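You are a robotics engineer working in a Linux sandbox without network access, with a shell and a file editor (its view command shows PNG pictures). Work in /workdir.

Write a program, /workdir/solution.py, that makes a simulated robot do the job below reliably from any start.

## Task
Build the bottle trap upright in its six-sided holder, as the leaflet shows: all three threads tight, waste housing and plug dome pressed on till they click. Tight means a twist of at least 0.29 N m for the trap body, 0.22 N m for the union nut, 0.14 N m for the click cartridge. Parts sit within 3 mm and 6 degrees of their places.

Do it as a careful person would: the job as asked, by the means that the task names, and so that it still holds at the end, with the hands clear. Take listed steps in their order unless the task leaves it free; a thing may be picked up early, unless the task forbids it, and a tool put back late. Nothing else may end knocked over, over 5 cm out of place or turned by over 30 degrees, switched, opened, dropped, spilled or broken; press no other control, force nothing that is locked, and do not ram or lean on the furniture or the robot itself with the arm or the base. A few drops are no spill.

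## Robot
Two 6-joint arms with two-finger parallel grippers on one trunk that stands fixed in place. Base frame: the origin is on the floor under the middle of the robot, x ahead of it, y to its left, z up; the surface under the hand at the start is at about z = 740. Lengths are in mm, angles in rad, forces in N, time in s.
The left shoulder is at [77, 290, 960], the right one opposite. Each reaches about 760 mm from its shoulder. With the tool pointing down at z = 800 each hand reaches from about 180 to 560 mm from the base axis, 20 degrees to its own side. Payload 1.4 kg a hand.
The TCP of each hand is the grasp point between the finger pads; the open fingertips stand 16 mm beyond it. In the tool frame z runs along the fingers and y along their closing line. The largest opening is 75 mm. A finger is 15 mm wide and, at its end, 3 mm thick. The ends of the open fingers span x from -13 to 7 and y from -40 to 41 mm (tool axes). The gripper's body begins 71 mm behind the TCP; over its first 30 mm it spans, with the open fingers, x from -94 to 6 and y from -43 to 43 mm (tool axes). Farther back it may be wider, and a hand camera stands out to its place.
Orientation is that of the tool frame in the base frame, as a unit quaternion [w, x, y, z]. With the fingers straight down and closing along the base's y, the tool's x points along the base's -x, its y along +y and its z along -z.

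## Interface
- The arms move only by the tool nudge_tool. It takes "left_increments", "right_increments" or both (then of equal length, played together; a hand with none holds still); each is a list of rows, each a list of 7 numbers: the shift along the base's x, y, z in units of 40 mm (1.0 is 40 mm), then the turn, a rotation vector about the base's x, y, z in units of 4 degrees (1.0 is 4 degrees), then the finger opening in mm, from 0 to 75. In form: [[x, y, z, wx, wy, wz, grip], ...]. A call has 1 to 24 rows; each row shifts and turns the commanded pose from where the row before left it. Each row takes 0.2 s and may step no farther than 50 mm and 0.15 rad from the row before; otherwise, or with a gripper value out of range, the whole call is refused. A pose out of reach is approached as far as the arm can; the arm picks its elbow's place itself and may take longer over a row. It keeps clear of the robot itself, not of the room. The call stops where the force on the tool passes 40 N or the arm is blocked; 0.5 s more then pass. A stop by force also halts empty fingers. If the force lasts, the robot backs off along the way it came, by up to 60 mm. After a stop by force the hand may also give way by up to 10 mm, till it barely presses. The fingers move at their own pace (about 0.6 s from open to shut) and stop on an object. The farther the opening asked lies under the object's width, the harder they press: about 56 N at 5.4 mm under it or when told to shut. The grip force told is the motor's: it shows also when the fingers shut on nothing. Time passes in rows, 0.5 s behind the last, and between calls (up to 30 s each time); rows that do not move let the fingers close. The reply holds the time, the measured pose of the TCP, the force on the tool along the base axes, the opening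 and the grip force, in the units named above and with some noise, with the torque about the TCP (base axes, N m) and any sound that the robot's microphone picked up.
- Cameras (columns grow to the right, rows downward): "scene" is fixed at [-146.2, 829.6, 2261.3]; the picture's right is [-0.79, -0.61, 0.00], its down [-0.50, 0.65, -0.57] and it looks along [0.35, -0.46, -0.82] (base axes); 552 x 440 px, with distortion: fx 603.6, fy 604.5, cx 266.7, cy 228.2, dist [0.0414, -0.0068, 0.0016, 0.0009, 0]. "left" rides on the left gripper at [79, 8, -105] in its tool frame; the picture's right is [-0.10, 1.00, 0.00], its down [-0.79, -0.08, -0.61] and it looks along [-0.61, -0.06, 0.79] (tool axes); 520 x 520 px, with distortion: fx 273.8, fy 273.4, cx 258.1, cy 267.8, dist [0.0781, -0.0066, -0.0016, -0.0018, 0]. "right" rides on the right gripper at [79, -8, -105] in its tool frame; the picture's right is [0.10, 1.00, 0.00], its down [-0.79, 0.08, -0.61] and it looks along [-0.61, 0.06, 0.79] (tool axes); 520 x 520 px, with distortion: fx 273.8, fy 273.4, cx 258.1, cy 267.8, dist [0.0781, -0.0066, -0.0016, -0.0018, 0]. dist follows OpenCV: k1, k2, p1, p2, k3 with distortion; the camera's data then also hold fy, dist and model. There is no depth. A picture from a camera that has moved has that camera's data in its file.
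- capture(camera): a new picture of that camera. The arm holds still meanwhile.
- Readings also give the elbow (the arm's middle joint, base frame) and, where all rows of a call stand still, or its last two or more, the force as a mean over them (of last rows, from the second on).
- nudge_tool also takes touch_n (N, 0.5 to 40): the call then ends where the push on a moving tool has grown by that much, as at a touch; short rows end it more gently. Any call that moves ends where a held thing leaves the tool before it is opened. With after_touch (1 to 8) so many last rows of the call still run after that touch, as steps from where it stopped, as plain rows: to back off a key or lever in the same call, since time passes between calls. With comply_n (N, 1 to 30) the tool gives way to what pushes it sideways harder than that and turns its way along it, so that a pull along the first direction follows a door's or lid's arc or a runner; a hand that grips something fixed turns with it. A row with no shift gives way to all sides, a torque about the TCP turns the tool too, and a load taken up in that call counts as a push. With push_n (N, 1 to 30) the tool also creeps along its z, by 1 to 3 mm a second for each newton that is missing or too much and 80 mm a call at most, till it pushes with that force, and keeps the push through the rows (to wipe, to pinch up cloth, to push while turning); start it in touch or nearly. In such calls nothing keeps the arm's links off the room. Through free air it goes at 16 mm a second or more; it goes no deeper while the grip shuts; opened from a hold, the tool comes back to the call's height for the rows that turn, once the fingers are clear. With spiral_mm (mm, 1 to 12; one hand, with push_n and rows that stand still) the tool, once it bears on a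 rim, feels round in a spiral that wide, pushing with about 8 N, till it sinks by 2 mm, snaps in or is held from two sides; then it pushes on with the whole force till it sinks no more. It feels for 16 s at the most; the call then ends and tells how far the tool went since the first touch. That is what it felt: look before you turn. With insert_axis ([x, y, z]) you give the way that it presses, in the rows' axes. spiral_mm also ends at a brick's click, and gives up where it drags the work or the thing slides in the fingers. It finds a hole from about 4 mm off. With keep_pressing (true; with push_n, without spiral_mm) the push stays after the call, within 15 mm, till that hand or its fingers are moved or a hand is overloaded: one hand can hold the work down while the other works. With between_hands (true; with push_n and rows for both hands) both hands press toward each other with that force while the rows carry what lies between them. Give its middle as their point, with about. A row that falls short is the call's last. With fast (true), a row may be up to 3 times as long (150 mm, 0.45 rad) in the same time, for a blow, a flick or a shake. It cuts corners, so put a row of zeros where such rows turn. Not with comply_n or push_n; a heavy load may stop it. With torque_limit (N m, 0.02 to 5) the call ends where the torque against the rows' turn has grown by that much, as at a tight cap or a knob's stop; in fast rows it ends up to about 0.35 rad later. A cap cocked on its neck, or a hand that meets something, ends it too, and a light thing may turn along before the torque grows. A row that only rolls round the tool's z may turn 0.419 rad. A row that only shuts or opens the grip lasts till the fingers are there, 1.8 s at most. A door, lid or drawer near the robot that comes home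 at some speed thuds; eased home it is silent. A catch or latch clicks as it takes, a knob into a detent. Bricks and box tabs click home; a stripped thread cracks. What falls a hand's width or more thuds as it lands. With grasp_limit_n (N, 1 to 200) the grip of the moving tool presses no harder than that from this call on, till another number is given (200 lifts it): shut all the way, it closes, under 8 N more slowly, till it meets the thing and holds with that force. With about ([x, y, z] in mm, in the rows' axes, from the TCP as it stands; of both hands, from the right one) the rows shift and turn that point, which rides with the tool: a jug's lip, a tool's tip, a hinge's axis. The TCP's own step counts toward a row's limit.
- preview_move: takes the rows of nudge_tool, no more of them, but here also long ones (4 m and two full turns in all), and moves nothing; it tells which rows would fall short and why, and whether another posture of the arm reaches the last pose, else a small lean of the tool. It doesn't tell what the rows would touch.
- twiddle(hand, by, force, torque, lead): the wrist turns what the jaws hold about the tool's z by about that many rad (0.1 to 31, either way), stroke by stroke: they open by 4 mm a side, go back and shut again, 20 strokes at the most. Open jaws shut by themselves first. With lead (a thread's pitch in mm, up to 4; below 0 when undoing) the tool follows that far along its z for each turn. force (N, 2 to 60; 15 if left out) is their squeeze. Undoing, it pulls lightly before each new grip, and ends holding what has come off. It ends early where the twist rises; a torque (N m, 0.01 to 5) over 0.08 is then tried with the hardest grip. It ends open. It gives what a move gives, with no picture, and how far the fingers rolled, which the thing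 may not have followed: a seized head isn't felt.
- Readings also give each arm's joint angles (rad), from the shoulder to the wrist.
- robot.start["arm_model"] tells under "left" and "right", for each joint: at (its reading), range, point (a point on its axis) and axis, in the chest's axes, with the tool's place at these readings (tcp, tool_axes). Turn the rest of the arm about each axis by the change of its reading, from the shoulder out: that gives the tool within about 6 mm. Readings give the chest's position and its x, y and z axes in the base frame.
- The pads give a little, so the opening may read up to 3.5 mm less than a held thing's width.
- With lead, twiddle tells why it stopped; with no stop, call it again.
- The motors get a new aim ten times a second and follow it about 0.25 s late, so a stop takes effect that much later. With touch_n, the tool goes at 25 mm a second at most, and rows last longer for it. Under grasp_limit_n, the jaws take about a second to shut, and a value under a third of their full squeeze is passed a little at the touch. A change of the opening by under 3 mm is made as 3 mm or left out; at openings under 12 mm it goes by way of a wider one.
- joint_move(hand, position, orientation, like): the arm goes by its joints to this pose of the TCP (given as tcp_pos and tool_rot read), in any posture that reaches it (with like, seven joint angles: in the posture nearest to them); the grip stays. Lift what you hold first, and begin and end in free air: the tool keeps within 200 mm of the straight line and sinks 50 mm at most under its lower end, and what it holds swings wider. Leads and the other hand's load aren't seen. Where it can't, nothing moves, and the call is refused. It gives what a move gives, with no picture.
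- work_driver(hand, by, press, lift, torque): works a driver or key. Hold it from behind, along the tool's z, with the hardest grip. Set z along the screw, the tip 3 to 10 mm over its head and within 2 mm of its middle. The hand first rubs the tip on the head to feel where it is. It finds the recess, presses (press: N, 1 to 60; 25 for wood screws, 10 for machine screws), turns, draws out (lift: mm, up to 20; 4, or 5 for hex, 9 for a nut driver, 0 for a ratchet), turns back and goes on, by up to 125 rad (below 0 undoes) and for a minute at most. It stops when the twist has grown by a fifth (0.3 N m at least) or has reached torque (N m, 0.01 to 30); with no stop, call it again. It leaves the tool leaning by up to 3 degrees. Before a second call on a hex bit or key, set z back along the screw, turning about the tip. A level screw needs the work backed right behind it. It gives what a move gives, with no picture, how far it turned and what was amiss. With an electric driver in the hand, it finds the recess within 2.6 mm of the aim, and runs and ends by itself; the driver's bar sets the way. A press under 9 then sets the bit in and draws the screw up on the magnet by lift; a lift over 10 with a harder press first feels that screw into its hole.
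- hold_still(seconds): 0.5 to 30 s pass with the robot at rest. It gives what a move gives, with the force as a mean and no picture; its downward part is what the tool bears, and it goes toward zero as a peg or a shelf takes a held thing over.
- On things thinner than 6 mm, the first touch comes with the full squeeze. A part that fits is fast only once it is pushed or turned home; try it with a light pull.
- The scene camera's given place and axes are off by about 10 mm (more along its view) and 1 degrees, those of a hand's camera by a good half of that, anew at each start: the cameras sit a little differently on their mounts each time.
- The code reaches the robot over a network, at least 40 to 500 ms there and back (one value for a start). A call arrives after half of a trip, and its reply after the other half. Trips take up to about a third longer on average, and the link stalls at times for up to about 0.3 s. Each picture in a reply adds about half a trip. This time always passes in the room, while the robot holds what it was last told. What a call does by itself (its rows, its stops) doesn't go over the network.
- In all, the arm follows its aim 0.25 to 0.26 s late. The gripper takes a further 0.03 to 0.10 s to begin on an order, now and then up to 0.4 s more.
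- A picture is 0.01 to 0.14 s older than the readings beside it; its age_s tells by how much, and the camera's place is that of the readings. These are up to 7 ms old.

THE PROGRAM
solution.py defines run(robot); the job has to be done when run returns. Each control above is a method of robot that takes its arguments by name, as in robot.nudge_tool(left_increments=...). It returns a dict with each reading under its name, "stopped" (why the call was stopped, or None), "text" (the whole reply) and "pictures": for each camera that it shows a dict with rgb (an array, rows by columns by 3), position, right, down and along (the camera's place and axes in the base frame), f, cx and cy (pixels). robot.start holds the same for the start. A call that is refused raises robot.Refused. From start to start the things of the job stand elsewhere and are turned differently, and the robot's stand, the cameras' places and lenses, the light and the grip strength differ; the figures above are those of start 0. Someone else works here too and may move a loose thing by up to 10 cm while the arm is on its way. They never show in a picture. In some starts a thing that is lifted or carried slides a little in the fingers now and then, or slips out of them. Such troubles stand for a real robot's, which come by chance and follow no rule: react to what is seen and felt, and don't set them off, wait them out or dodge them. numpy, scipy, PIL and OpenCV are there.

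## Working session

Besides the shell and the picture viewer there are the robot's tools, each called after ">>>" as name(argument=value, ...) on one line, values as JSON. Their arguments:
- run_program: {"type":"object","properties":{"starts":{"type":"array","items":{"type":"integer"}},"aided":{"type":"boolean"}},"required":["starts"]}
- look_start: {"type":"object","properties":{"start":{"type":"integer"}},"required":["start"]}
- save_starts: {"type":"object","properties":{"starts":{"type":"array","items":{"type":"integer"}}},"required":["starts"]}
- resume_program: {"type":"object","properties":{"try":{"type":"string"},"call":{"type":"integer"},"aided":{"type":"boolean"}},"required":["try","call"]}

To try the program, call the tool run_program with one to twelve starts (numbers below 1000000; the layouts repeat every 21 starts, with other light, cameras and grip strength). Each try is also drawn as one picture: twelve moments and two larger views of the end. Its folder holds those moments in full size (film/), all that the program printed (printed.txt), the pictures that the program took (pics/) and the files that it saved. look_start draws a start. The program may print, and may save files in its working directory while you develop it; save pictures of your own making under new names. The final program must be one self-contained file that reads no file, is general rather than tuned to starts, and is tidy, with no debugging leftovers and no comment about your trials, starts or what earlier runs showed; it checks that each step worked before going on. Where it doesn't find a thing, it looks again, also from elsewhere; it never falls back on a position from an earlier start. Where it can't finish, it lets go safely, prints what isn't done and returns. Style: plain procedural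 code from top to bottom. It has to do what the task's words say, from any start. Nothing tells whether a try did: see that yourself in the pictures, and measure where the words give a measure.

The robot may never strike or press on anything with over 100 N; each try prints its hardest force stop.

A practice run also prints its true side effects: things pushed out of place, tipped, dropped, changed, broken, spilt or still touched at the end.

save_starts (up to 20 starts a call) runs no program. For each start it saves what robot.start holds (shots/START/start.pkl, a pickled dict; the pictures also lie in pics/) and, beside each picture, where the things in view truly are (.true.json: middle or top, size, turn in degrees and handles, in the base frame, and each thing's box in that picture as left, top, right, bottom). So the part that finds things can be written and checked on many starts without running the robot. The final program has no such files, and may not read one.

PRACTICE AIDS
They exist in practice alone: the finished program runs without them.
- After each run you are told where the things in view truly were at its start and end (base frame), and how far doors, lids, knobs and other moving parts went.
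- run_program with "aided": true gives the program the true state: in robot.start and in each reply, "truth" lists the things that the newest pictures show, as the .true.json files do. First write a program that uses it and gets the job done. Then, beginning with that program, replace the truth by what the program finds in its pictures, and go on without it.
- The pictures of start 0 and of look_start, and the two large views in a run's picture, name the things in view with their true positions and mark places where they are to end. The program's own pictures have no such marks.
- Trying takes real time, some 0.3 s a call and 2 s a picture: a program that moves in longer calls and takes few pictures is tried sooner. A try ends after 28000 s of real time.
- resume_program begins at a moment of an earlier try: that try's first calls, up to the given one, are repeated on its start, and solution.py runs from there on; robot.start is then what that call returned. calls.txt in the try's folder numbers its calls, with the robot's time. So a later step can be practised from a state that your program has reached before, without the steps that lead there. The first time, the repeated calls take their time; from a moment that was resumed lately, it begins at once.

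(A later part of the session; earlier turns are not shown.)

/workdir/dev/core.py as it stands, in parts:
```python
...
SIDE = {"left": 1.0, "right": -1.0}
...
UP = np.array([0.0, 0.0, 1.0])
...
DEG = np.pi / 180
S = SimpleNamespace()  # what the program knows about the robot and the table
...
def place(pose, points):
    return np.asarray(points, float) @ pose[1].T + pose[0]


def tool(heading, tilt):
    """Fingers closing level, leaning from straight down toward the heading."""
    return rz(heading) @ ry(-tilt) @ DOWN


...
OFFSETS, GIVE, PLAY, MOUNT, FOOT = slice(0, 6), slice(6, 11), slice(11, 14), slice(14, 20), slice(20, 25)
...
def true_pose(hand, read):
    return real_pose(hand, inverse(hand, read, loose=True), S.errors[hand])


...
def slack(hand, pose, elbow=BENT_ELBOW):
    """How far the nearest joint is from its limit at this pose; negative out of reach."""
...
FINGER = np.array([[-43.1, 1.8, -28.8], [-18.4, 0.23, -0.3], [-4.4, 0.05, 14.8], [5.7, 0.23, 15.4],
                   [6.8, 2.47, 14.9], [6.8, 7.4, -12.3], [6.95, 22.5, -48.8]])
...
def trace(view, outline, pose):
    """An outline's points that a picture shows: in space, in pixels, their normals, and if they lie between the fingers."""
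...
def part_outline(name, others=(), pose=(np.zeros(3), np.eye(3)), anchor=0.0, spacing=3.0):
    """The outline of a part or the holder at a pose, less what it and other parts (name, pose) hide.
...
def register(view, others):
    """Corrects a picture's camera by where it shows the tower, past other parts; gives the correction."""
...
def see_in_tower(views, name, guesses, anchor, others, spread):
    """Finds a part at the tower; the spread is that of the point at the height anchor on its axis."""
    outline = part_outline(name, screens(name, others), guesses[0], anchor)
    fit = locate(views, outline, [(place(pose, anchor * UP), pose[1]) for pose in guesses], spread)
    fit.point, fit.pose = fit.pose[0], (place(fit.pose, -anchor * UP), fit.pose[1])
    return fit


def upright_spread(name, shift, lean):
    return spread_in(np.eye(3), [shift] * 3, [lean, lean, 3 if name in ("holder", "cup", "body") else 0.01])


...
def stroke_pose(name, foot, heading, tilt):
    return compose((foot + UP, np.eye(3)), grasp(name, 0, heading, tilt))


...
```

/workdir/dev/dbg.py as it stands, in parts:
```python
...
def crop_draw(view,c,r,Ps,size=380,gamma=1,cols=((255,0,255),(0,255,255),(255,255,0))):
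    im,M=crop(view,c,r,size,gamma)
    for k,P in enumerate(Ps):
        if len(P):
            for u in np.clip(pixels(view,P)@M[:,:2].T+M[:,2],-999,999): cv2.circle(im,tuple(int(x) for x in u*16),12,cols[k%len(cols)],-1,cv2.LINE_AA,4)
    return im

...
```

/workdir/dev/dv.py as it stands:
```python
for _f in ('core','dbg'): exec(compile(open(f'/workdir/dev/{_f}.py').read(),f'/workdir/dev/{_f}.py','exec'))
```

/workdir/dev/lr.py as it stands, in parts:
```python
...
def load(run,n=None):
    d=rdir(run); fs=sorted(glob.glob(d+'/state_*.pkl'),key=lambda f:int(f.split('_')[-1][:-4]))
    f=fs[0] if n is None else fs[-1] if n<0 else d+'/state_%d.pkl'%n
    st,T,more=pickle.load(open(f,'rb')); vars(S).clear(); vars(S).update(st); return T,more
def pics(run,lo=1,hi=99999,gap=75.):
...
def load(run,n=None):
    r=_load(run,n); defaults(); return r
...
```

```bash
cd /workdir/dev && cat src/70_grasp.py
```

```text
# ---------------------------------------------------------------- choosing grasps

PAD = np.array([-2.0, 0.0, 8.0])  # the point of the finger pads that is put on a part's axis


def grasp(name, zone, heading, tilt, roll=0.0):
    """The tool's pose in a part's frame. Rolled by a quarter turn, it takes a flange by its faces."""
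    R, (_, height, aside) = tool(heading, tilt), PARTS[name].grips[zone]
    pad = PAD + [0, 0, (2, 2, 5)[zone] * (name == "cartridge")]
    tips = (FINGER[2:5] * [1, 0, 1] - pad) @ R[2]
    if abs(roll) > 1:
        point = height * UP - aside * level(heading)
    elif R[2, 2] > 0.05 and name not in LYING:
        point = (min(height + 14, PARTS[name].height - 1.5) - tips.max()) * UP
    else:
        point = (height - tips.min()) * UP + aside * R[:, 1]
    return point - R @ rz(roll) @ pad, R @ rz(roll)


def opening_for(name, zone):
    return min(PARTS[name].grips[zone][0] + 18, 75)


def by_wall(name):
    return PARTS[name].grips[0][2] != 0


def standing(pose):
    return pose[1][2, 2] > 0.8


def upside_down(pose):
    return pose[1][2, 2] < -0.8


def centre_of(name, pose):
    return place(pose, PARTS[name].height / 2 * UP)


def headroom(name, pose):
    """How much higher than from the rack's rails a flat ring is taken at this pose, so that the fingertips stay off the ground."""
    tips = PARTS[name].grips[0][1]
    return (PARTS[name].height / 4 - tips) * UP * (tips < 0 and standing(pose) and ground_under(pose[0]) < TABLE + 10)


def grounded(name, pose):
    """The pose at which a resting part is taken, raised if it seems to reach into the table."""
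    least = PARTS[name].height / 2 if abs(pose[1][2, 2]) > 0.9 else PARTS[name].lying
    return pose[0] + max(TABLE + least - centre_of(name, pose)[2], 0) * UP + headroom(name, pose), pose[1]


def backed(pose, distance=50.0):
    """The pose from which the hand comes in to this one."""
    return pose[0] - distance * unit(pose[1][:, 2] - 0.4 * UP), pose[1]


def grasps(name, pose):
    """Ways to hold a part that rests at this pose: (zone, heading, tilt, roll) in its own frame."""
    zones = [zone for zone, grip in enumerate(PARTS[name].grips) if not grip[2]]
    if standing(pose) or upside_down(pose):
        zones, flip = (range(1 + by_wall(name)), 0) if standing(pose) else (zones, 180)
        leans = [(zone, tilt - flip, 0) for zone in zones for tilt in (-24, -12, 0, 12, 22, 30, 37, 43, 48, 52, 56, 61)]
        leans += [(2, 68, roll) for roll in (-90, 90) if name == "strainer" and standing(pose)]
        return [(zone, heading, tilt * DEG, roll * DEG) for heading in np.arange(0, 360, 15) * DEG for zone, tilt, roll in leans]
    below = bearing(-pose[1][2])
    return [(zone, below + slope * DEG + (tilt < 0) * np.pi, tilt * DEG, roll * DEG) for zone in zones
            for slope in (0, -12, 12, -24, 24) for tilt in (*range(42, 143, 6), *range(-138, -37, 6))
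            for roll in ((0, -16, 16) if name == "cartridge" else (0,))]


def merit(hand, pose, balls, nearest, brush=0.0, elbow=0.6):
    """How comfortably a hand gets to a pose and away again, if it may seem to brush things by so much; zero where it can't."""
    ease = min(slack(hand, pose, elbow), 0.4)
    if ease < 0.03 or slack(hand, backed(pose), elbow) < 0.03:
        return 0.0
    room = min(nearest(arm_balls(hand, at, balls)) for at in (pose, backed(pose, 20), backed(pose)))
    return np.interp(room, [-brush, 0, 0.8, 4], [0, 0.3 * (brush > 0), 0.6, 1]) * (ease / 0.4) ** 0.5 * (1 - 0.8 * abs(pose[1][2, 1]))


def pick_options(name, turn_of=None):
    """The grasps that can be made on a resting part, the best first: (merit, hand, way)."""
    pose, options = grounded(name, S.places[name]), []
    nearest, itself = surroundings(obstacles([name], turn_of)), surroundings(part_blocks(name, (np.zeros(3), np.eye(3))), False)
    for hand in SIDE:
        for zone, (width, _, aside) in enumerate(PARTS[name].grips):
            balls, shut = hand_balls(hand, opening_for(name, zone)), hand_balls(hand, width + 3)
            for way in (way for way in grasps(name, pose) if way[0] == zone):
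                at = compose(pose, grasp(name, *way))
                worth = merit(hand, at, balls, nearest, 2.5)
                if worth and (aside or itself(np.c_[place(grasp(name, *way[:3]), shut[:, :3]), shut[:, 3]]) > 0):
                    straight = 0.7 + 0.3 * np.cos(bearing(at[1][:, 1]) - bearing(at[0] - shoulder(hand)) - np.pi / 2)
                    tries = sum(norm(at[0] - old[0]) < 30 and np.trace(at[1].T @ old[1]) > 2.85 for old in S.tried)
                    options.append((worth * straight * 0.6 ** tries * (0.5 if way[3] or zone > 1 else 1), hand, way))
    return sorted(options, reverse=True)


def rise(name):
    """How far above its seat a part is clear of those before it."""
    return max([HOLDER_TOP] + [PARTS[other].seat + PARTS[other].height for other in parts_before(name)]) - PARTS[name].seat


def seat_chooser(name):
    """A function that tells, for a grasp, how well the part can be brought to its seat and by which turn: (merit, yaw)."""
    nearest, known = surroundings(obstacles([name, "holder"] if name == "cup" else [name], name)), {}

    def best_turn(hand, way):
        zone, heading, tilt, roll = way
        width, _, aside = PARTS[name].grips[zone]
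        if zone and not aside or roll or not 0 <= tilt < (45 if name in CLICKS else 92) * DEG:
            return 0.0, 0.0
        hold, balls = grasp(name, *way), hand_balls(hand, width + 10, 7)
        outward = bearing(S.fixed["holder"][0] - shoulder(hand)) - bearing(S.fixed["holder"][1][:, 0]) - heading
        best = 0.0, 0.0
        for yaw in np.arange(6) * 60 * DEG if name == "cup" else outward + np.array([0, -20, 20, -45, 45, -70, 70]) * DEG:
            worth = merit(hand, compose(seat_pose(name, yaw, PARTS[name].let_go + 3), hold), balls, nearest, elbow=BENT_ELBOW)
            if worth and slack(hand, compose(seat_pose(name, yaw, rise(name) + 25), hold)) > 0.05:
                lean = 1 - 0.5 * abs(tilt - (12 if aside else 30) * DEG)
                best = max(best, (worth * lean * (0.55 + 0.45 * np.cos(yaw - outward)), yaw))
        return best

    def choose(hand, way):
        key = hand, way[0], *way[2:], round(wrap(way[1], 60 * DEG), 2) if name == "cup" else 0
        if key not in known:
            known[key] = way[1], *best_turn(hand, way)
        heading, worth, yaw = known[key]
        return worth, yaw + heading - way[1]
    return choose


def plan_direct(name, options):
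    """The best of some grasps for taking a part straight to its seat: (merit, hand, way, yaw). The cup has to stand to show its turn."""
    if name == "cup" and not standing(S.places[name]):
        return (0,)
    choose = seat_chooser(name)
    return max(((worth * at_seat, hand, way, yaw) for worth, hand, way in options for at_seat, yaw in [choose(hand, way)]), default=(0,))


def laid_down(name, way, spot, yaw):
    """A resting part's pose when it is put on the bare table: on its side if it was upside down, and upright if it is the cup."""
    pose, part = S.places[name], PARTS[name]
    R = swing(np.sin(way[2]) * level(way[1]), -UP) if upside_down(pose) else pose[1]
    if standing(pose) or name == "cup" and not upside_down(pose):
        return np.array([*spot, TABLE]), rz(yaw) @ swing(R[:, 2], UP) @ R
    R = rz(yaw) @ swing(R[:, 2], level(bearing(R[:, 2])) - part.slope * UP) @ R
    return np.array([*spot, TABLE + part.lying]) - part.height / 2 * R[:, 2], R


def plan_move(name, options):
    """The best way to put a part where it can be taken better: (merit, hand, way, new pose)."""
    pose, now, then = S.places[name], obstacles([name]), obstacles([name], name)
    near_now, near_then, clear, choose = surroundings(now), surroundings(then), surroundings(now + then, False), seat_chooser(name)
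    size = np.hypot(PARTS[name].radius, PARTS[name].height / 2 * (not standing(pose)))
    spots = [(x, y) for x in range(240, 580, 40) for y in range(-480, 481, 40) if clear(np.array([[x, y, TABLE + 15, size]])) > 25]
    flat = laid_down(name, options[0][2], spots[0], 0)
    finals = [(choose(hand, way)[0], hand, way) for hand in SIDE for way in grasps(name, flat)
              if not upside_down(pose) and abs((flat[1] @ grasp(name, *way)[1])[2, 1]) < 0.1]
    finals = [final for final in finals if final[0] > 0.5 * max(finals)[0]] or options
    random, balls, best = np.random.default_rng(0), {}, (0,)

    def worth_at(staged, option, nearest):
        worth, hand, way = option
        if (hand, way[0]) not in balls:
            balls[hand, way[0]] = hand_balls(hand, opening_for(name, way[0]))
        return worth * merit(hand, compose(grounded(name, staged), grasp(name, *way)), balls[hand, way[0]], nearest, 4)

    for _ in range(2500):
        first = options[int(random.random() ** 2 * len(options))]
        staged = laid_down(name, first[2], spots[random.integers(len(spots))], random.uniform(-np.pi, np.pi))
        ease = worth_at(staged, first, near_now)
        if ease * (max(finals)[0] + 0.02) > best[0]:
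            later = max(worth_at(staged, finals[k], near_then) for k in random.integers(len(finals), size=6))
            roomy = min(clear(np.array([[*centre_of(name, staged), size]])), 70) / 70
            near = np.exp(-((norm((centre_of(name, staged) - shoulder(first[1]))[:2]) - 370) / 200) ** 2)
            best = max(best, (ease * (later + 0.02 * near) * roomy, *first[1:], staged), key=lambda plan: plan[0])
    return best


def in_the_way(name):
    """Whether a part should be moved before its turn: it has rolled against something, or the trap would bar it."""
    pose = S.places[name]
    if name == "cartridge" and surroundings(obstacles([name, "rack", "leaflet"]), False)(part_balls(name, pose)) < 4:
        return bool(pick_options(name))
    if norm((centre_of(name, pose) - S.fixed["holder"][0])[:2]) > 160:
        return False
    now, then = (max(pick_options(name, turn_of), default=(0,))[0] for turn_of in (None, name))
    return then < 0.4 and now > 1.5 * then
```

```bash
cd /workdir/dev && cat src/60_cal.py && sed -n 1,75p src/40_see.py
```

```text
# ---------------------------------------------------------------- learning the arms' errors

# The holder's place and turn, the rack's against it, and how each seems to lean in pictures.
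WORLD_SPREAD = np.r_[40, 40, 4 * DEG, 2, 2, 0.3 * DEG, [0.7 * DEG] * 4]


def begin(robot):
    S.robot, S.read, S.gap, S.fixed, S.places, S.sightings, S.mounts = robot, {}, {}, {}, {}, [], {}
    S.built, S.hold, S.last_foot, S.watcher, S.unseen = [], {}, {}, None, True
    S.motor, S.trail, S.tried, S.leaflet_doubt = {}, {hand: 0.0 for hand in SIDE}, [], np.zeros(3)
    note(robot.start)
    S.command = dict(S.read)
    S.grip = {hand: 75.0 for hand in SIDE}
    S.errors = {hand: ERROR_USUAL.copy() for hand in SIDE}
    S.world = np.zeros(len(WORLD_SPREAD))


def measure_mount(views):
    """Finds how a hand's camera sits on its mount from the fingers' outline in its pictures."""
    hand = views[0].hand
    lens, points, tangents = mount(hand), [], []
    for side in (1, -1):
        corners = (FINGER + [0, views[0].gap / 2, 0]) * [1, side, 1] - lens[0]
        for a, b, count in zip(corners, corners[1:], (8, 8, 4, 2, 10, 12)):
            points += [a + (b - a) * (k + 0.5) / count for k in range(count)]
            tangents += [side * unit(a - b)] * count
    bare = [SimpleNamespace(lens=v.lens, rgb=v.rgb, store={}, hidden=0 * v.hidden, hand=None, pose=(np.zeros(3), lens[1])) for v in views]
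    fit = fit_pose(bare, lambda eye: (np.array(points), np.array(tangents)), (np.zeros(3), np.eye(3)), [12] * 3 + [DEG] * 3,
                   (30, 22, 15, 10, 7, 5, 3, 2, 1.5), np.array([1.0, 0, 0]))
    if fit.support > 0.7:
        error = -np.r_[fit.pose[0], turn_vector(fit.pose[1])]
        S.mounts[hand] = error, whitener(fit.information / len(views), 0.1, 0.03 * DEG)
        if not S.sightings:
            S.errors[hand][MOUNT] = error


def whitener(information, shift_floor, turn_floor):
    """The matrix that scales a pose's misses by how well a fit has told them."""
    spread = 2 * np.linalg.inv(information + np.diag([1e-3] * 3 + [1] * 3)) + np.diag([shift_floor ** 2] * 3 + [turn_floor ** 2] * 3)
    return np.linalg.cholesky(np.linalg.inv(spread)).T


def plate_poses(world):
    holder = S.first_guess[0] + [*world[:2], 0], rz(world[2]) @ S.first_guess[1]
    return {"holder": holder, "rack": compose(holder, (RACK_FROM_HOLDER + [*world[3:5], 0], rz(world[5])))}


def sighting_misses(hand, values):
    """How far the plates, as a hand has seen them, lie from where these errors and this world would put them."""
    errors, world = values[:len(ERROR_USUAL)], values[len(ERROR_USUAL):]
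    plates, lens = plate_poses(world), mount(hand, errors)
    leans = {"holder": turn([*world[6:8], 0]), "rack": turn([*world[8:10], 0])}
    midway = shoulder(hand) + [430, 0, -160], DOWN  # here the readings tell the tool's place well, whatever its lean
    misses = [(real_pose(hand, inverse(hand, midway), errors)[0] - midway[0]) / 2, np.zeros(3),
              S.mounts[hand][1] @ (errors[MOUNT] - S.mounts[hand][0]) if hand in S.mounts else np.zeros(6)]
    for seen in S.sightings:
        if seen.hand == hand:
            at, R = plates[seen.name]
            lens_pose = compose(real_pose(hand, seen.q, errors, seen.torques), lens)
            at, R = compose(seen.lens_pose, compose(invert(lens_pose), (at, leans[seen.name] @ R)))
            misses.append(seen.scale @ np.r_[at - seen.pose[0], cv2.Rodrigues(R @ seen.pose[1].T)[0][:, 0]])
    return np.concatenate(misses)


def update_errors():
    """One robust least-squares step for both arms' errors and the plates' places."""
    count = len(ERROR_USUAL)
    spread = np.r_[ERROR_SPREAD, ERROR_SPREAD, WORLD_SPREAD]
    usual = np.r_[ERROR_USUAL, ERROR_USUAL, 0 * WORLD_SPREAD]
    values = np.r_[S.errors["left"], S.errors["right"], S.world]
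    misses, slopes = [], []
    for k, hand in enumerate(SIDE):
        own = np.r_[k * count:(k + 1) * count, 2 * count:len(values)]
        misses.append(sighting_misses(hand, values[own]))
        slopes.append(np.zeros((len(misses[-1]), len(values))))
        for column, nudge in zip(own, 1e-3 * np.diag(spread[own])):
            slopes[-1][:, column] = (sighting_misses(hand, values[own] + nudge) - misses[-1]) / 1e-3
    misses, J = np.concatenate(misses), np.vstack(slopes)
    trust = np.ones(len(misses))
    for _ in range(5):
        step = -np.linalg.solve(J.T @ (J * trust[:, None]) + np.eye(len(values)), J.T @ (trust * misses) + (values - usual) / spread)
        trust = np.repeat(1 / (1 + ((misses + J @ step).reshape(-1, 6) ** 2).sum(1) / 25), 6)
    values = values + step * spread
    S.errors = {"left": values[:count], "right": values[count:2 * count]}
    S.world = values[2 * count:]
    S.fixed.update(plate_poses(S.world))


def learn_from(view):
    """Adds what a hand's picture shows of holder and rack to what is known of the arm."""
    known = sum(seen.hand == view.hand for seen in S.sightings)
    q = inverse(view.hand, view.read, loose=True)
    count = len(S.sightings)
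    for name in PLATES:
        fit = sight_plate(view, name, 90 if known < 2 else 40 if known < 8 else 10)
        if fit:
            S.sightings.append(SimpleNamespace(hand=view.hand, name=name, q=q, torques=weight_torques(view.hand, q), lens_pose=view.pose,
                                               pose=fit.pose, scale=whitener(fit.information, 0.3, 0.3 * DEG)))
    if len(S.sightings) > count:
        update_errors()
        locate_view(view)
    view.store.clear()


def viewpoint(hand, target, R, distance, spot=(0.0, -0.4)):
    """The tool's pose from which the target shows at a spot of the picture's free half."""
    lens, axes = mount(hand, S.errors[hand])
    return target - distance * R @ axes @ unit(np.array([*spot, 1])) - R @ lens, R


def calibrate(hand, count=12):
    """Looks at holder and rack from many postures; gives the pictures."""
    random, postures, views = np.random.default_rng(len(S.sightings) + 1), [], []
    for k in range(count):
        choices, room = [], room_for(hand)
        for _ in range(600):
            target = S.fixed["holder" if random.random() < 0.8 else "rack"][0]
            R = tool(bearing(target - shoulder(hand)) + random.uniform(-1.3, 1.3), random.uniform(-0.4, 1.0)) @ rz(random.normal() * 0.3)
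            pose = viewpoint(hand, target, R, random.uniform(210, 420), (random.uniform(-0.3, 0.3), random.uniform(-0.55, -0.35)))
            if slack(hand, pose) > 0.1 and pose[0][2] > TABLE + (200 if k < 2 else 160) and room(pose) > 35:
                q = inverse(hand, pose)
                choices.append((min([norm(q - seen) for seen in postures], default=-norm(q - inverse(hand, aim(hand), True))), q, pose))
            if len(choices) > 25:
                break
        choices.sort(key=lambda choice: choice[0])
        if choices:
            _, q, pose = choices[len(choices) // 3 if 0 < k < 3 else -1]
            postures.append(q)
            travel(hand, pose)
            views.append(look(hand))
            if k < 2:
                measure_mount(views)
                locate_view(views[-1])
            learn_from(views[-1])
    measure_mount(views)
    update_errors()
    return views
# ---------------------------------------------------------------- pictures

# A shut finger in the tool frame: its outline as the hand's camera sees it, and convex pieces that cover it.
FINGER = np.array([[-43.1, 1.8, -28.8], [-18.4, 0.23, -0.3], [-4.4, 0.05, 14.8], [5.7, 0.23, 15.4],
                   [6.8, 2.47, 14.9], [6.8, 7.4, -12.3], [6.95, 22.5, -48.8]])
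GRIPPER_PIECES = [np.vstack([FINGER[1:6], [[6.8, 0.6, -12.3], [-29, 0.9, -12.3]]]),
                  np.vstack([FINGER[[0, 5, 6]], [[6.8, 0.6, -12.3], [-29, 0.9, -12.3], [7, 25, -75], [7, 2, -75], [-75, 2, -60]]]),
                  np.array([[7, 25, -60], [7, -40, -60], [40, 25, -110], [40, -40, -110], [-80, 25, -60], [-80, -40, -60]])]
FINGERS, COVERED = 1, 2  # marks for what hides a pixel


def make_view(picture, hand=None):
    """A picture with its camera's true pose, what is hidden in it, and a store for images that are worked out from it."""
    u, _, vt = np.linalg.svd(np.array([picture["right"], picture["down"], picture["along"]], float).T)
    view = SimpleNamespace(lens=picture, rgb=picture["rgb"], hand=hand, pose=(np.array(picture["position"], float), u @ vt))
    view.hidden, view.store = np.zeros(view.rgb.shape[:2], np.uint8), {}
    if hand:
        view.read = with_backlash(hand, compose(view.pose, invert(mount(hand))))
        view.gap = S.gap[hand]
        locate_view(view)
    return view


def planes(view):
    """The colour planes in which edges are sought."""
    if "planes" not in view.store:
        red, green, blue = np.moveaxis(16 * np.sqrt(view.rgb.astype(np.float32) + 4), 2, 0)
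        view.store["planes"] = cv2.GaussianBlur(np.dstack([(red + green + blue) / 3, 1.5 * (red - green), 0.4 * (red + green) - 0.8 * blue]), (0, 0), 0.6)
    return view.store["planes"]


def locate_view(view):
    view.tool = true_pose(view.hand, view.read)
    view.pose = compose(view.tool, mount(view.hand, S.errors[view.hand]))
    view.hidden = np.zeros_like(view.hidden)
    for piece, mark in zip(GRIPPER_PIECES, (FINGERS, FINGERS, COVERED)):
        for side in (1, -1):
            hide(view, place(view.tool, (piece + [0, view.gap / 2, 0]) * [1, side, 1]), mark)


def hide_hand(view, hand, point):
    """Marks where the other hand's fingers stand in front of a point."""
    for side in (1, -1):
        pieces = [place(here(hand), (piece + [0, S.gap[hand] / 2, 0]) * [1, side, 1]) for piece in GRIPPER_PIECES]
        if norm((pieces[0][1] - view.pose[0])[:2]) < norm((point - view.pose[0])[:2]) + 5:
            for piece in pieces:
                hide(view, piece, COVERED, 3)


def hide(view, corners, mark, margin=2):
    """Marks the part of the picture that a convex thing covers."""
    between = np.vstack([(share * corners[:, None] + (1 - share) * corners).reshape(-1, 3) for share in (0.5, 0.7, 0.9)])
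    between = between[(between - view.pose[0]) @ view.pose[1][:, 2] > 12]
    if len(between):
        hull = cv2.convexHull(np.round(np.clip(pixels(view, between), -3000, 3000)).astype(np.int32))
        cv2.fillConvexPoly(view.hidden, hull, mark)
        cv2.polylines(view.hidden, [hull], True, mark, 2 * margin)


def look(camera):
    picture = S.robot.capture(camera=camera)["pictures"][camera]
    return make_view(picture, camera if camera in SIDE else None)


def lens_pixels(lens, points):
    depth = np.maximum(points[..., 2], 1e-3)
    x, y = points[..., 0] / depth, points[..., 1] / depth
    k1, k2, p1, p2 = lens.get("dist", [0] * 4)[:4]
    r2 = np.minimum(x * x + y * y, 4)
    k = 1 + k1 * r2 + k2 * r2 * r2
    return np.stack([lens["f"] * (x * k + 2 * p1 * x * y + p2 * (r2 + 2 * x * x)) + lens["cx"],
                     lens.get("fy", lens["f"]) * (y * k + p1 * (r2 + 2 * y * y) + 2 * p2 * x * y) + lens["cy"]], -1)


def pixels(view, points):
```

```bash
cd /workdir/dev && sed -n 75,240p src/40_see.py; cat src/20_arm.py
```

```text
def pixels(view, points):
    return lens_pixels(view.lens, (np.asarray(points, float) - view.pose[0]) @ view.pose[1])


def sample(image, uv, blend=cv2.INTER_LINEAR):
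    """The image at a grid or list of pixel places; zero outside."""
    if uv.ndim == 2:
        return sample(image, uv[None], blend)[0]
    return cv2.remap(image, np.clip(uv.astype(np.float32), -9, 9999), None, blend)


def in_sight(view, uv, between=False):
    """Which pixel places are in the picture and not hidden; the fingers don't hide what is between them."""
    height, width = view.hidden.shape
    within = (np.abs(uv[..., 0] - width / 2) < width / 2 - 5) & (np.abs(uv[..., 1] - height / 2) < height / 2 - 5)
    return within & (sample(view.hidden, uv, cv2.INTER_NEAREST) <= FINGERS * between)


def trace(view, outline, pose):
    """An outline's points that a picture shows: in space, in pixels, their normals, and if they lie between the fingers."""
    points, tangents = outline(place(invert(pose), view.pose[0]))
    points = np.vstack([place(pose, points), view.pose[0] - view.pose[1][:, 2]])
    between = np.abs((points - view.tool[0]) @ view.tool[1][:, 1]) < view.gap / 2 + 1 if view.hand else np.zeros(len(points), bool)
    uv = pixels(view, points)
    seen = in_sight(view, uv, between) & ((points - view.pose[0]) @ view.pose[1][:, 2] > 20)
    along = unit(pixels(view, points[seen] + 0.05 * tangents[seen[:-1]] @ pose[1].T) - uv[seen])
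    return points[seen], uv[seen], along[:, ::-1] * [-1, 1], between[seen]


def find_edges(view, uv, normals, reach, colour=None, between=np.zeros(1, bool)):
    """For each point, how far along its normal the best edge lies, and how clear that edge is."""
    steps = np.arange(-reach - 1.5, reach + 1.51, 0.5)
    lines = uv[:, None] + steps[None, :, None] * normals[:, None]
    along = (normals[:, ::-1] * [1, -1])[:, None]
    profile = sum(sample(planes(view), lines + k * along) for k in (-1, 0, 1)) / 3
    change = profile[:, 2:] - profile[:, :-2]
    slope = norm(change) if colour is None else np.maximum(change @ colour, 0)
    steps = steps[1:-1]
    middle = slope[:, 1:-1]
    peak = (middle >= slope[:, :-2]) & (middle > slope[:, 2:]) & in_sight(view, lines[:, 2:-2], between[:, None])
    merit = peak * np.minimum(middle, 25) ** 0.7 * np.exp(-0.5 * (steps[1:-1] / (0.6 * reach)) ** 2)
    best = merit.argmax(1) + 1
    a, b, c = (slope[np.arange(len(uv)), best + k] for k in (-1, 0, 1))
    found = merit.max(1) > 0
    offset = steps[best] + 0.25 * (a - c) / np.minimum(a - 2 * b + c, -1e-6)
    return np.where(found, offset, 0), found * np.clip((b - 1.5) / 8, 0, 1)


def edge_terms(view, outline, pose, reach, colour=None):
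    """An outline's misses in a picture, their weights, and how a shift and turn of the pose changes them."""
    points, uv, normals, between = trace(view, outline, pose)
    if not len(points):
        return np.zeros(0), np.zeros(0), np.zeros((0, 6))
    misses, weights = find_edges(view, uv, normals, reach, colour, between)
    shift = np.stack([((pixels(view, points + 0.05 * e) - uv) * normals).sum(1) / 0.05 for e in np.eye(3)], 1)
    return misses, weights, np.hstack([shift, np.cross(points - pose[0], shift)])


def sight_lines(views, point):
    """The directions in which pictures aren't trusted: where both hands see a thing, its distance from each follows from the other's picture."""
    return [unit(point - view.pose[0]) * (len({view.hand for view in views}) > 1) for view in views]


def fit_pose(views, outline, pose, spread, reaches=(6, 4, 3, 2, 1.5), colour=None, centre=None, farther=0.0):
    """Moves a thing's pose till its outline lies on the pictures' edges.

    spread tells how far the pose may stray from centre (the first pose if left out): three shifts and
    three turns in the base axes, or their covariance. The fit's support is the share of the outline found.
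    """
    centre = pose if centre is None else centre
    spread = np.asarray(spread, float)
    prior = np.eye(6 + len(views)) / 25
    prior[:6, :6] = np.diag(spread ** -2.0) if spread.ndim == 1 else np.linalg.inv(spread)
    sights, farther = sight_lines(views, pose[0]), farther + np.zeros(len(views))
    for reach in reaches:
        terms = [edge_terms(view, outline, (pose[0] + by * sight, pose[1]), reach, colour) for view, sight, by in zip(views, sights, farther)]
        misses, weights, J = (np.concatenate(t) for t in zip(*terms))
        J = np.hstack([J, np.vstack([np.outer(t[2][:, :3] @ sight, own) for t, sight, own in zip(terms, sights, np.eye(len(views)))])])
        strayed = np.r_[pose[0] - centre[0], turn_vector(pose[1] @ centre[1].T), farther]
        step = 0 * strayed
        for scale in (reach, reach / 2, reach / 3, reach / 4):
            trust = weights / (1 + ((misses - J @ step) / scale) ** 2) ** 2 / max(reach / 2, 1.0) ** 2
            information = J.T @ (J * trust[:, None])
            step = np.linalg.solve(information + prior, J.T @ (trust * misses) - prior @ strayed)
        pose, farther = (pose[0] + step[:3], turn(step[3:6]) @ pose[1]), farther + step[6:]
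    hits = np.sqrt(weights) * np.exp(-0.5 * ((misses - J @ step) / 0.6) ** 2)
    by_view = np.split(hits, np.cumsum([len(t[0]) for t in terms])[:-1])
    return SimpleNamespace(pose=pose, farther=farther, information=information[:6, :6], count=len(hits), support=hits.sum() / max(len(hits), 1),
                           least=min((part.mean() for part in by_view if len(part) > 10), default=0),
                           strayed=(strayed + step) @ prior @ (strayed + step))


def edge_maps(view, blur):
    """How clear an edge there is at each pixel, for eight directions, stacked into one image; clutter counts against it."""
    if blur not in view.store:
        gx, gy = (cv2.Sobel(planes(view), cv2.CV_32F, k, 1 - k, scale=1 / 8) for k in (1, 0))
        xx, xy, yy = (gx * gx).sum(2), (gx * gy).sum(2), (gy * gy).sum(2)
        angle = np.arctan2(2 * xy, xx - yy) / 2
        slope = np.sqrt(np.hypot(2 * xy, xx - yy))
        grid = np.dstack(np.meshgrid(*(np.arange(n, dtype=np.float32) for n in slope.shape[::-1])))
        across = np.dstack([np.cos(angle), np.sin(angle)])
        crest = slope >= np.maximum(sample(slope, grid + across), sample(slope, grid - across))
        clear = crest * np.sqrt(np.clip((slope - 1.5) / 7, 0, 1))
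        maps = [clear * np.cos(angle - k * np.pi / 8) ** 12 for k in range(8)]
        maps = [np.minimum(2.5 * blur * cv2.GaussianBlur(m, (0, 0), blur), 1) for m in np.float32(maps)]
        view.store[blur] = np.uint8(np.vstack([120 * (m + 1 - 0.7 * cv2.blur(m, (21, 21))) + 0.5 for m in maps]))
    return view.store[blur]


def scan(view, outline, pose, shifts, blur=1.0):
    """For each shift of a thing, how much of its outline then lies on edges: the sum, and how many points show."""
    points, _, normals, between = trace(view, outline, pose)
    if not len(points):
        return np.zeros(len(shifts)), np.zeros(len(shifts))
    uv = lens_pixels(view.lens, np.float32((points - view.pose[0]) @ view.pose[1]) + np.float32(shifts @ view.pose[1])[:, None])
    seen = in_sight(view, uv, between)
    uv[..., 1] += view.hidden.shape[0] * (np.round(np.arctan2(normals[:, 1], normals[:, 0]) * 8 / np.pi) % 8)
    return (sample(edge_maps(view, blur), uv) * seen).sum(1) / 120 - seen.sum(1), seen.sum(1)


def peaks(scores, places, apart, count):
    """The indices of the best scores whose places lie apart."""
    scores, found = np.array(scores, float), []
    while len(found) < count and scores.max() > -np.inf:
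        found.append(scores.argmax())
        scores[norm(places - places[found[-1]]) < apart] = -np.inf
    return found


def freeze(outline, pose, views):
    """An outline that stays as the cameras see it at this pose."""
    eyes = np.array([place(invert(pose), view.pose[0]) for view in views])
    shown = [outline(eye) for eye in eyes]
    return lambda eye: shown[norm(eyes - eye).argmin()]


def locate(views, outline, guesses, spread):
    """Finds a thing within twice the spread (a covariance) of one of some guessed poses; the first is the likeliest."""
    sizes, axes = np.linalg.eigh(spread[:3, :3])
    pixel = min(norm(guesses[0][0] - view.pose[0]) / view.lens["f"] for view in views)
    for blur in (1.0, 1.5, 2.2, 3.2):
        step = 1.4 * blur * pixel
        counts = (2 * np.sqrt(sizes) / step).astype(int)
        if np.prod(2 * counts + 1) < min(5000, 15000 / len(guesses)):
            break
    shifts = np.stack(np.meshgrid(*(np.arange(-n, n + 1) * step for n in counts)), -1).reshape(-1, 3) @ axes.T
    penalty = 0.01 * (shifts @ np.linalg.inv(spread[:3, :3]) * shifts).sum(1)
    finds = []
    for guess in guesses:
        frozen = freeze(outline, guess, views)
        total, count = np.sum([scan(view, frozen, guess, shifts - np.outer(shifts @ sight, sight), blur)
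                               for view, sight in zip(views, sight_lines(views, guess[0]))], 0)
        scores = total / max(count.max(), 1) - penalty
        finds += [(scores[k], guess, frozen, shifts[k], max(count.max(), 1)) for k in peaks(scores, shifts, 2.5 * step, 3)]
    fits = []
    for _, guess, frozen, shift, count in sorted(finds, key=lambda find: -find[0])[:min(2 + len(guesses), 8)]:
        fit = fit_pose(views, frozen, (guess[0] + shift, guess[1]), spread, (2 + 2 * blur, 3, 2, 1.5), centre=guess)
        fits.append((fit.support * min(fit.count / count + 0.2, 1) - 0.01 * fit.strayed + 0.02 * (guess is guesses[0]), fit, guess))
    _, fit, guess = max(fits, key=lambda fit: fit[0])
    return fit_pose(views, outline, fit.pose, spread, (2, 1.5), centre=guess, farther=fit.farther)
# ---------------------------------------------------------------- the arms

JOINT_LOW = np.array([-2.58, -1.53, 0.36, -1.535, 0.035, -2.059])
JOINT_HIGH = np.array([2.58, 2.05, 3.05, 1.535, 3.106, 2.059])
BACKLASH = 0.085 * DEG  # to either side, in the first joint
BENT_ELBOW = 0.75  # with a straighter elbow the readings can't be trusted
UPPER_ARM, FOREARM, FOREARM_BEND = 264.0, 252.24, 0.2402
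WRIST_TO_TCP = np.array([44.0, 0.0, 166.3])
# An arm's errors: joint offsets, give under weight, play of the wrist joints, the camera's mount, the arm's foot.
OFFSETS, GIVE, PLAY, MOUNT, FOOT = slice(0, 6), slice(6, 11), slice(11, 14), slice(14, 20), slice(20, 25)
ERROR_USUAL = np.r_[[0] * 6, 0.04, 0.05, 0.3, 0.5, 0.27, 0.1, 0.1, 0.25, [0] * 11] * DEG
ERROR_SPREAD = np.r_[np.array([0.6, 0.6, 0.6, 3, 3, 3, 0.06, 0.1, 0.25, 0.5, 0.3, 0.07, 0.07, 0.15]) * DEG,
                     5.5, 3.5, 5.5, [0.35 * DEG] * 3, 20, 10, 10, 0.3 * DEG, 0.3 * DEG]


def shoulder(hand):
    return np.array([60.0, 300.0 * SIDE[hand], 960.0])


def links(hand, q):
    """The places of shoulder, elbow, forearm's end and wrist, and the tool's pose."""
    s = SIDE[hand]
    column = rz(-s * q[0])
    upper = column @ ry(q[1])
    fore = upper @ ry(q[2] - np.pi / 2)
    wrist = fore @ ry(q[3] - np.pi / 2)
    R = wrist @ rx(s * (q[4] - np.pi / 2)) @ rz(s * q[5]) @ DOWN
    steps = [shoulder(hand) + 20 * column[:, 0], UPPER_ARM * upper[:, 2], fore @ [245, 0, 60], -74 * wrist[:, 2]]
    points = np.cumsum(steps, 0)
    return points, (points[3] + R @ WRIST_TO_TCP, R)


def forward(hand, q):
    return links(hand, q)[1]


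def inverse(hand, pose, loose=False):
    """The joint angles for a tool pose; None beyond the arm's length, unless loose."""
    s = SIDE[hand]
    wrist = pose[0] - pose[1] @ WRIST_TO_TCP - shoulder(hand)
    column = bearing(wrist)
    M = rz(-column) @ pose[1] @ DOWN
    pitch = np.arctan2(M[0, 2], M[2, 2])
    x = np.hypot(wrist[0], wrist[1]) - 20 + 74 * np.sin(pitch)
    z = wrist[2] + 74 * np.cos(pitch)
    c = (x * x + z * z - UPPER_ARM ** 2 - FOREARM ** 2) / (2 * UPPER_ARM * FOREARM)
    if abs(c) > 1 and not loose:
        return None
    bend = np.arccos(np.clip(c, -1, 1))
    q1 = np.arctan2(x, z) - np.arctan2(FOREARM * np.sin(bend), UPPER_ARM + FOREARM * np.cos(bend))
    q2 = bend + FOREARM_BEND
    return np.array([-s * column, q1, q2, pitch - q1 - q2 + np.pi,
                     np.pi / 2 - s * np.arcsin(np.clip(M[1, 2], -1, 1)), s * np.arctan2(M[1, 0], M[1, 1])])


def weight_torques(hand, q):
    """Roughly what the arm's own weight puts on its joints, in N m."""
    s = SIDE[hand]
    points, pose = links(hand, q)
    across = rz(-s * q[0])[:, 1]
    masses = [(1.47, (points[0] + points[1]) / 2), (0.98, (points[1] + points[2]) / 2),
              (0.47, (points[2] + points[3]) / 2), (0.40, points[3]), (0.75, place(pose, [-36, 0, -100]))]
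    axes = [across, across, across, s * unit(np.cross(across, -pose[1][:, 2])), -s * pose[1][:, 2]]
    pivots = [points[0], points[1], points[2], points[3], points[3]]
    torques = [0.0]
    for k, (axis, pivot) in enumerate(zip(axes, pivots)):
        lever = sum(m * (at - pivot) for m, at in masses[k:])
        torques.append(0.00981 * (lever[0] * axis[1] - lever[1] * axis[0]))
    return np.array(torques)


def joint_errors(torques, errors):
    play = np.r_[0, 0, 0, errors[PLAY]] * np.tanh(torques / 0.05)
    return errors[OFFSETS] + np.r_[0, errors[GIVE]] * torques + play


def foot_error(hand, errors):
    R = turn([*errors[FOOT][3:], 0])
    return errors[FOOT][:3] + shoulder(hand) - R @ shoulder(hand), R


def real_pose(hand, q, errors, torques=None):
    """Where the tool really is when the motors read these angles."""
    torques = weight_torques(hand, q) if torques is None else torques
    return compose(foot_error(hand, errors), forward(hand, q + joint_errors(torques, errors)))


def true_pose(hand, read):
    return real_pose(hand, inverse(hand, read, loose=True), S.errors[hand])


def motor_joints(hand, pose):
    """The motor angles that really put the tool at this pose."""
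    errors = S.errors[hand]
    real = inverse(hand, compose(invert(foot_error(hand, errors)), pose), loose=True)
    q = real - errors[OFFSETS]
    for _ in range(2):
        q = real - joint_errors(weight_torques(hand, q), errors)
    return q


def slack(hand, pose, elbow=BENT_ELBOW):
    """How far the nearest joint is from its limit at this pose; negative out of reach."""
    real = inverse(hand, pose)
    q = None if real is None else inverse(hand, (pose[0] - S.errors[hand][FOOT][:3], pose[1]))
    if q is None:
        return -1.0
    q = q - S.errors[hand][OFFSETS]
    return min((q - JOINT_LOW).min(), (JOINT_HIGH - q).min(), real[2] - elbow)


def mount(hand, errors=None):
    """The hand camera's pose in the tool frame, as built or with an arm's errors."""
    s = SIDE[hand]
    at = np.array([79.2, 7.75 * s, -104.8])
    R = turn([-0.4966, -0.5473, 1.6019] if s > 0 else [-0.5334, -0.4838, 1.4153])
    return (at, R) if errors is None else (at + errors[MOUNT][:3], turn(errors[MOUNT][3:]) @ R)
```

```bash
cd /workdir/dev && export OMP_NUM_THREADS=1 && cat > t44.py <<'E'
exec(open('lr.py').read())
import sys
run,st=sys.argv[1],int(sys.argv[2]); name=sys.argv[3]; ks=list(map(int,sys.argv[4:]))
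load(run,st)
print({h:(S.errors[h][MOUNT][:3].round(1),S.mounts[h][0][:3].round(1)) for h in SIDE})
ims=[]
for v in [v for v in pics(run,min(ks),max(ks),72.) if v.k in ks]:
    sh=register(v,())
    F=np.vstack([place(v.tool,(np.linspace(a,b,8)+[0,v.gap/2,0])*[1,s,1]) for s in (1,-1) for a,b in zip(FINGER[1:5],FINGER[2:6])])
    pose=S.places[name]
    fit=see_in_tower([v],name,[pose],60,[],upright_spread(name,2,2))
    print(v.k,'shift',sh.round(1),'tip over foot',(F[:,2].min()-pose[0][2]).round(1),'part moved',(fit.point-place(pose,60*UP)).round(1),fit.support.round(2),(fit.pose[1][:2,2]/DEG).round(1))
    im=crop_draw(v,place(pose,50*UP),55,[trace(v,part_outline(name),pose)[0],F],size=520); ims.append(im)
while len(ims)%3: ims.append(0*ims[0])
cv2.imwrite('a.png',np.vstack([np.hstack(ims[k:k+3]) for k in range(0,len(ims),3)])[...,::-1])
E
python3 t44.py 068_start96 328 body 334 342 348 355 360 383
```

```text
{'left': (array([  8.1,   7.6, -11.1]), array([  7.7,   7.4, -11. ])), 'right': (array([ 0.7,  1.2, -9.1]), array([  0.5,   1.6, -10.9]))}
334 shift [-2.6  0.1  0.6] tip over foot 54.5 part moved [ 0.6 -0.6  0. ] 0.7 [ 1.7 -1.5]
342 shift [-2.   0.3  1.1] tip over foot 57.5 part moved [ 0.2 -0.5  0.3] 0.65 [ 1.4 -1.2]
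348 shift [-0.2 -2.8  0.8] tip over foot 54.9 part moved [ 0.   0.3 -0.2] 0.64 [0.6 0.5]
355 shift [-0.8 -2.3  1. ] tip over foot 54.3 part moved [ 0.1  0.3 -0.3] 0.68 [0.8 0.4]
360 shift [-0.7 -2.3  0.9] tip over foot 55.2 part moved [ 0.1  0.1 -0.2] 0.7 [0.9 0.5]
383 shift [-1.9 -3.5  4.1] tip over foot 54.6 part moved [-0.9 -0.7  0.2] 0.66 [0.9 0.5]
```

View /workdir/dev/a.png

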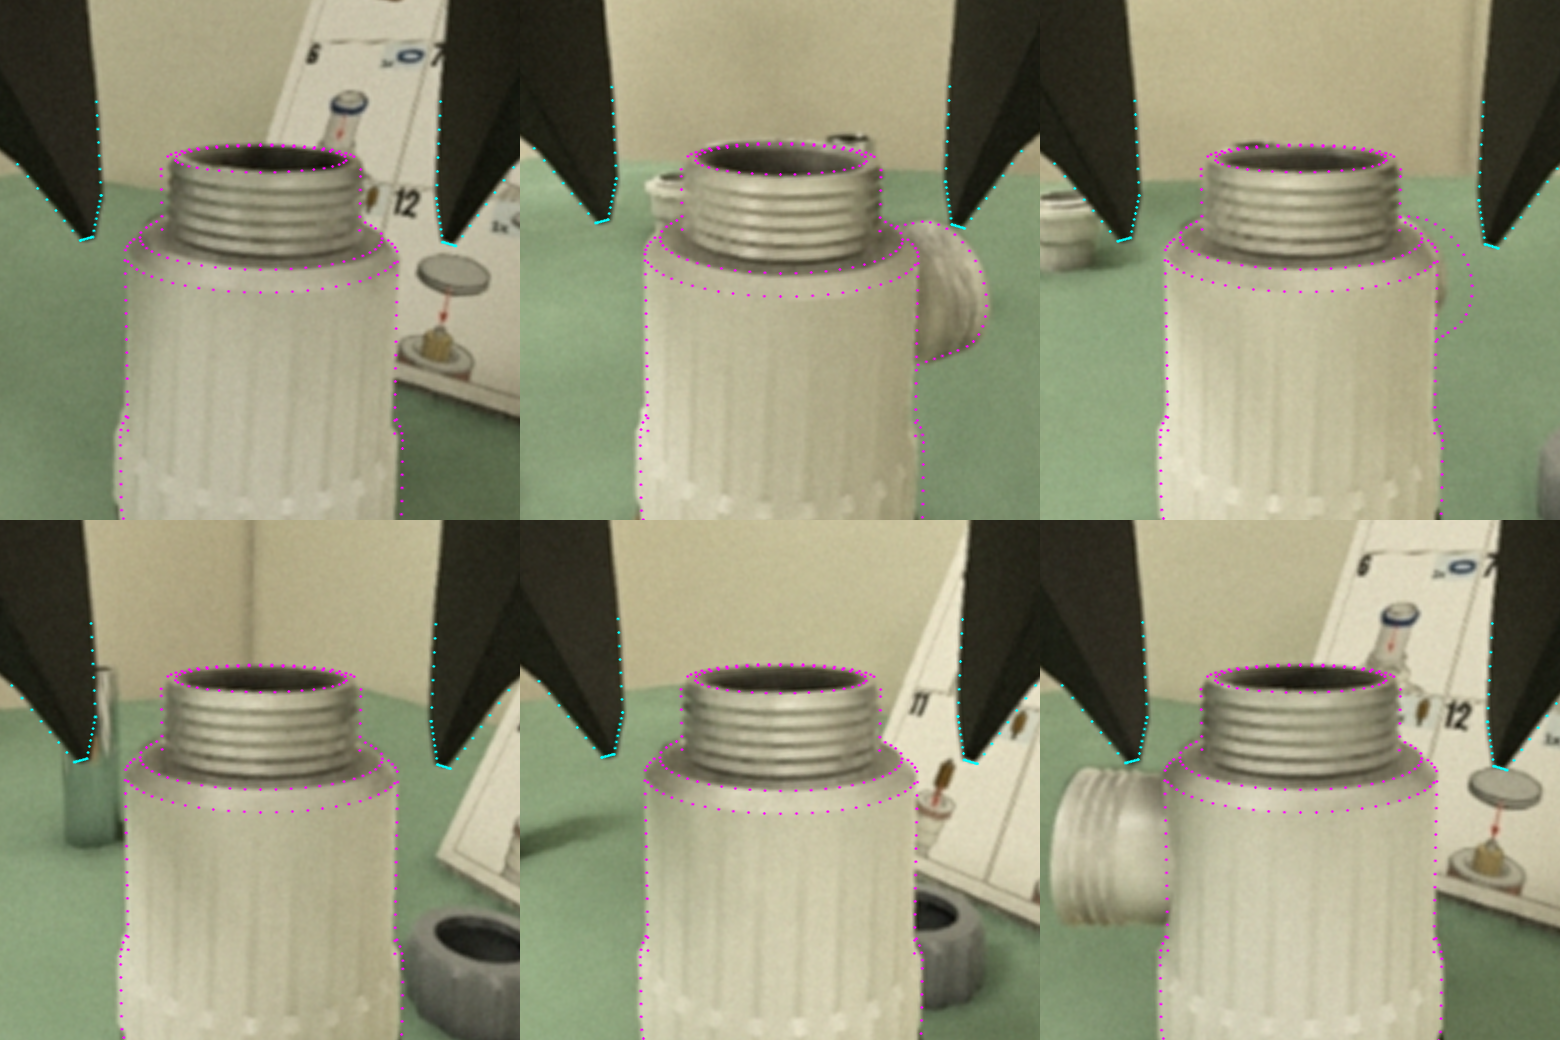

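```bash
cd /workdir/dev && export OMP_NUM_THREADS=1 && cat > /tmp/t.py <<'E'
exec(open('lr.py').read())
load('068_start96',328)
print(S.places['body'][0],S.fixed['holder'][0])
foot=S.places['body'][0]
for h in (93,33,-27):
    p=stroke_pose('body',foot,h*DEG,45*DEG); print(p[0], place(p,FINGER[2:5])[:,2]-foot[2], slack('right',p))
R=pickle.load(open('/workdir/runs/068_start96/rec.pkl','rb'))
for r in R:
    if r[0]=='n' and 331<=r[1]<=368:
        t=true_pose('right',r[2]['right']); c=true_pose('right',r[3]['right']); print(r[1],t[0].round(1),c[0].round(1),np.degrees(np.arccos(-t[1][2,2])).round(1),np.degrees(np.arccos(-c[1][2,2])).round(1),(place(t,FINGER[2:5])[:,2]-foot[2]).min().round(1))
E
python3 /tmp/t.py; grep -n "def seat_pose" -A6 src/*.py
```

```text
[518.87  -1.42 802.  ] [518.87  -1.42 740.  ]
[519.24  -8.49 876.34] [66.99 59.42 59.  ] 0.22794191068292957
[512.94  -5.28 876.34] [66.99 59.42 59.  ] 0.8640415105383357
[512.57   1.79 876.34] [66.99 59.42 59.  ] 0.225082343003431
331 [495.8 -17.9 910.8] [494.9 -17.  910. ] 45.4 45.0 93.5
333 [515.2  -6.2 875. ] [516.2  -6.1 875.8] 44.8 45.0 57.7
335 [515.3  -6.3 875.1] [516.3  -5.5 876.1] 44.8 45.1 57.8
336 [516.9  -5.6 875.2] [516.4  -4.9 876.5] 44.9 45.2 57.8
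337 [516.9  -5.7 875.6] [515.6  -4.7 876.8] 44.9 45.2 58.2
338 [515.4  -6.  874.7] [514.7  -4.4 876.8] 44.8 45.2 57.4
339 [515.5  -5.1 875.5] [514.7  -3.9 877.4] 45.1 45.3 58.2
340 [515.2  -5.2 875.3] [514.7  -3.9 877.4] 45.0 45.3 58.0
341 [520.5  -6.5 877.4] [520.9  -7.2 877.6] 44.9 45.0 60.0
343 [521.9  -8.  875.6] [521.3  -8.5 876.3] 44.9 45.0 58.2
344 [521.2  -8.5 874.6] [520.9  -8.9 876.1] 44.8 45.1 57.2
345 [519.7  -9.4 873.7] [520.9  -8.9 876.1] 44.6 45.1 56.3
346 [519.6  -9.4 873.6] [520.9  -8.9 876.1] 44.5 45.1 56.2
347 [518.7  -9.8 875.3] [519.   -8.5 876.8] 44.8 45.0 57.9
349 [518.8  -7.4 875.2] [518.8  -6.6 877. ] 44.9 45.1 57.9
350 [519.2  -6.8 876.1] [518.6  -6.2 877.2] 44.9 45.1 58.8
351 [518.6  -6.7 875.8] [518.1  -6.2 876.9] 45.0 45.1 58.5
352 [519.   -5.9 877.7] [518.1  -6.2 876.9] 45.3 45.1 60.4
353 [519.2  -6.1 877.9] [519.   -5.9 877.7] 45.2 45.3 60.6
354 [516.6  -7.6 874.3] [516.6  -5.9 876.8] 44.7 45.0 56.9
356 [517.4  -7.  875.8] [516.9  -5.3 877.4] 44.8 45.1 58.4
357 [517.   -6.8 875.6] [516.9  -5.3 877.4] 44.8 45.1 58.2
358 [516.9  -6.8 875.5] [516.9  -5.3 877.4] 44.8 45.1 58.1
359 [516.1  -6.9 875.7] [515.5  -4.6 877.1] 44.6 45.0 58.3
361 [515.2  -5.9 874.6] [515.2  -3.8 877. ] 44.5 45.2 57.2
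362 [514.9  -4.7 874.9] [515.4  -3.7 877.5] 44.9 45.4 57.5
363 [515.4  -5.5 875.4] [515.9  -4.2 877.9] 45.0 45.4 58.0
364 [516.2  -2.7 878.2] [515.9  -4.2 877.9] 45.7 45.4 61.0
365 [517.3   1.9 877.1] [514.2   3.1 876.9] 45.1 45.0 59.8
366 [517.7   2.3 877.7] [514.2   3.1 876.9] 45.1 45.0 60.4
367 [516.1  -5.4 876.4] [516.1  -4.4 877.3] 45.0 45.0 59.0
368 [515.9  -5.9 876.6] [516.1  -4.4 877.3] 44.7 45.0 59.2
src/55_world.py:24:def seat_pose(name, yaw=0.0, above=0.0):
src/55_world.py-25-    return compose(S.fixed["holder"], ([0, 0, PARTS[name].seat + above], rz(yaw)))
src/55_world.py-26-
src/55_world.py-27-
src/55_world.py-28-def parts_before(name):
src/55_world.py-29-    return list(PARTS)[:list(PARTS).index(name)]
src/55_world.py-30-
```

```bash
cd /workdir/dev && export OMP_NUM_THREADS=1 && cat > /tmp/t.py <<'E'
exec(open('lr.py').read())
load('068_start96',328)
for v in pics('068_start96',332,348,72.):
    print(v.k,v.read[0],v.tool[0],v.tool[1][2], [place(v.tool,(FINGER[2:6]+[0,36,0])*[1,s,1])[:,2]-802 for s in (1,-1)])
E
python3 /tmp/t.py
```

```text
332 [494.97 -15.65 903.97] [494.63 -16.99 906.86] [-0.71 -0.   -0.7 ] [array([ 97.42,  89.82,  89.38, 108.49]), array([ 97.74,  90.13,  89.71, 108.87])]
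334 [515.34  -4.86 869.07] [514.82  -6.75 871.41] [-0.7  -0.   -0.71] [array([61.86, 54.32, 53.89, 73.19]), array([62.15, 54.61, 54.2 , 73.54])]
342 [518.72  -5.79 870.79] [520.26  -7.24 873.89] [-0.71 -0.   -0.71] [array([64.39, 56.84, 56.41, 75.66]), array([64.63, 57.08, 56.67, 75.96])]
348 [516.96  -7.13 868.35] [517.93  -9.03 871.51] [-0.7  -0.   -0.71] [array([62.09, 54.55, 54.13, 73.45]), array([62.11, 54.57, 54.16, 73.47])]
```

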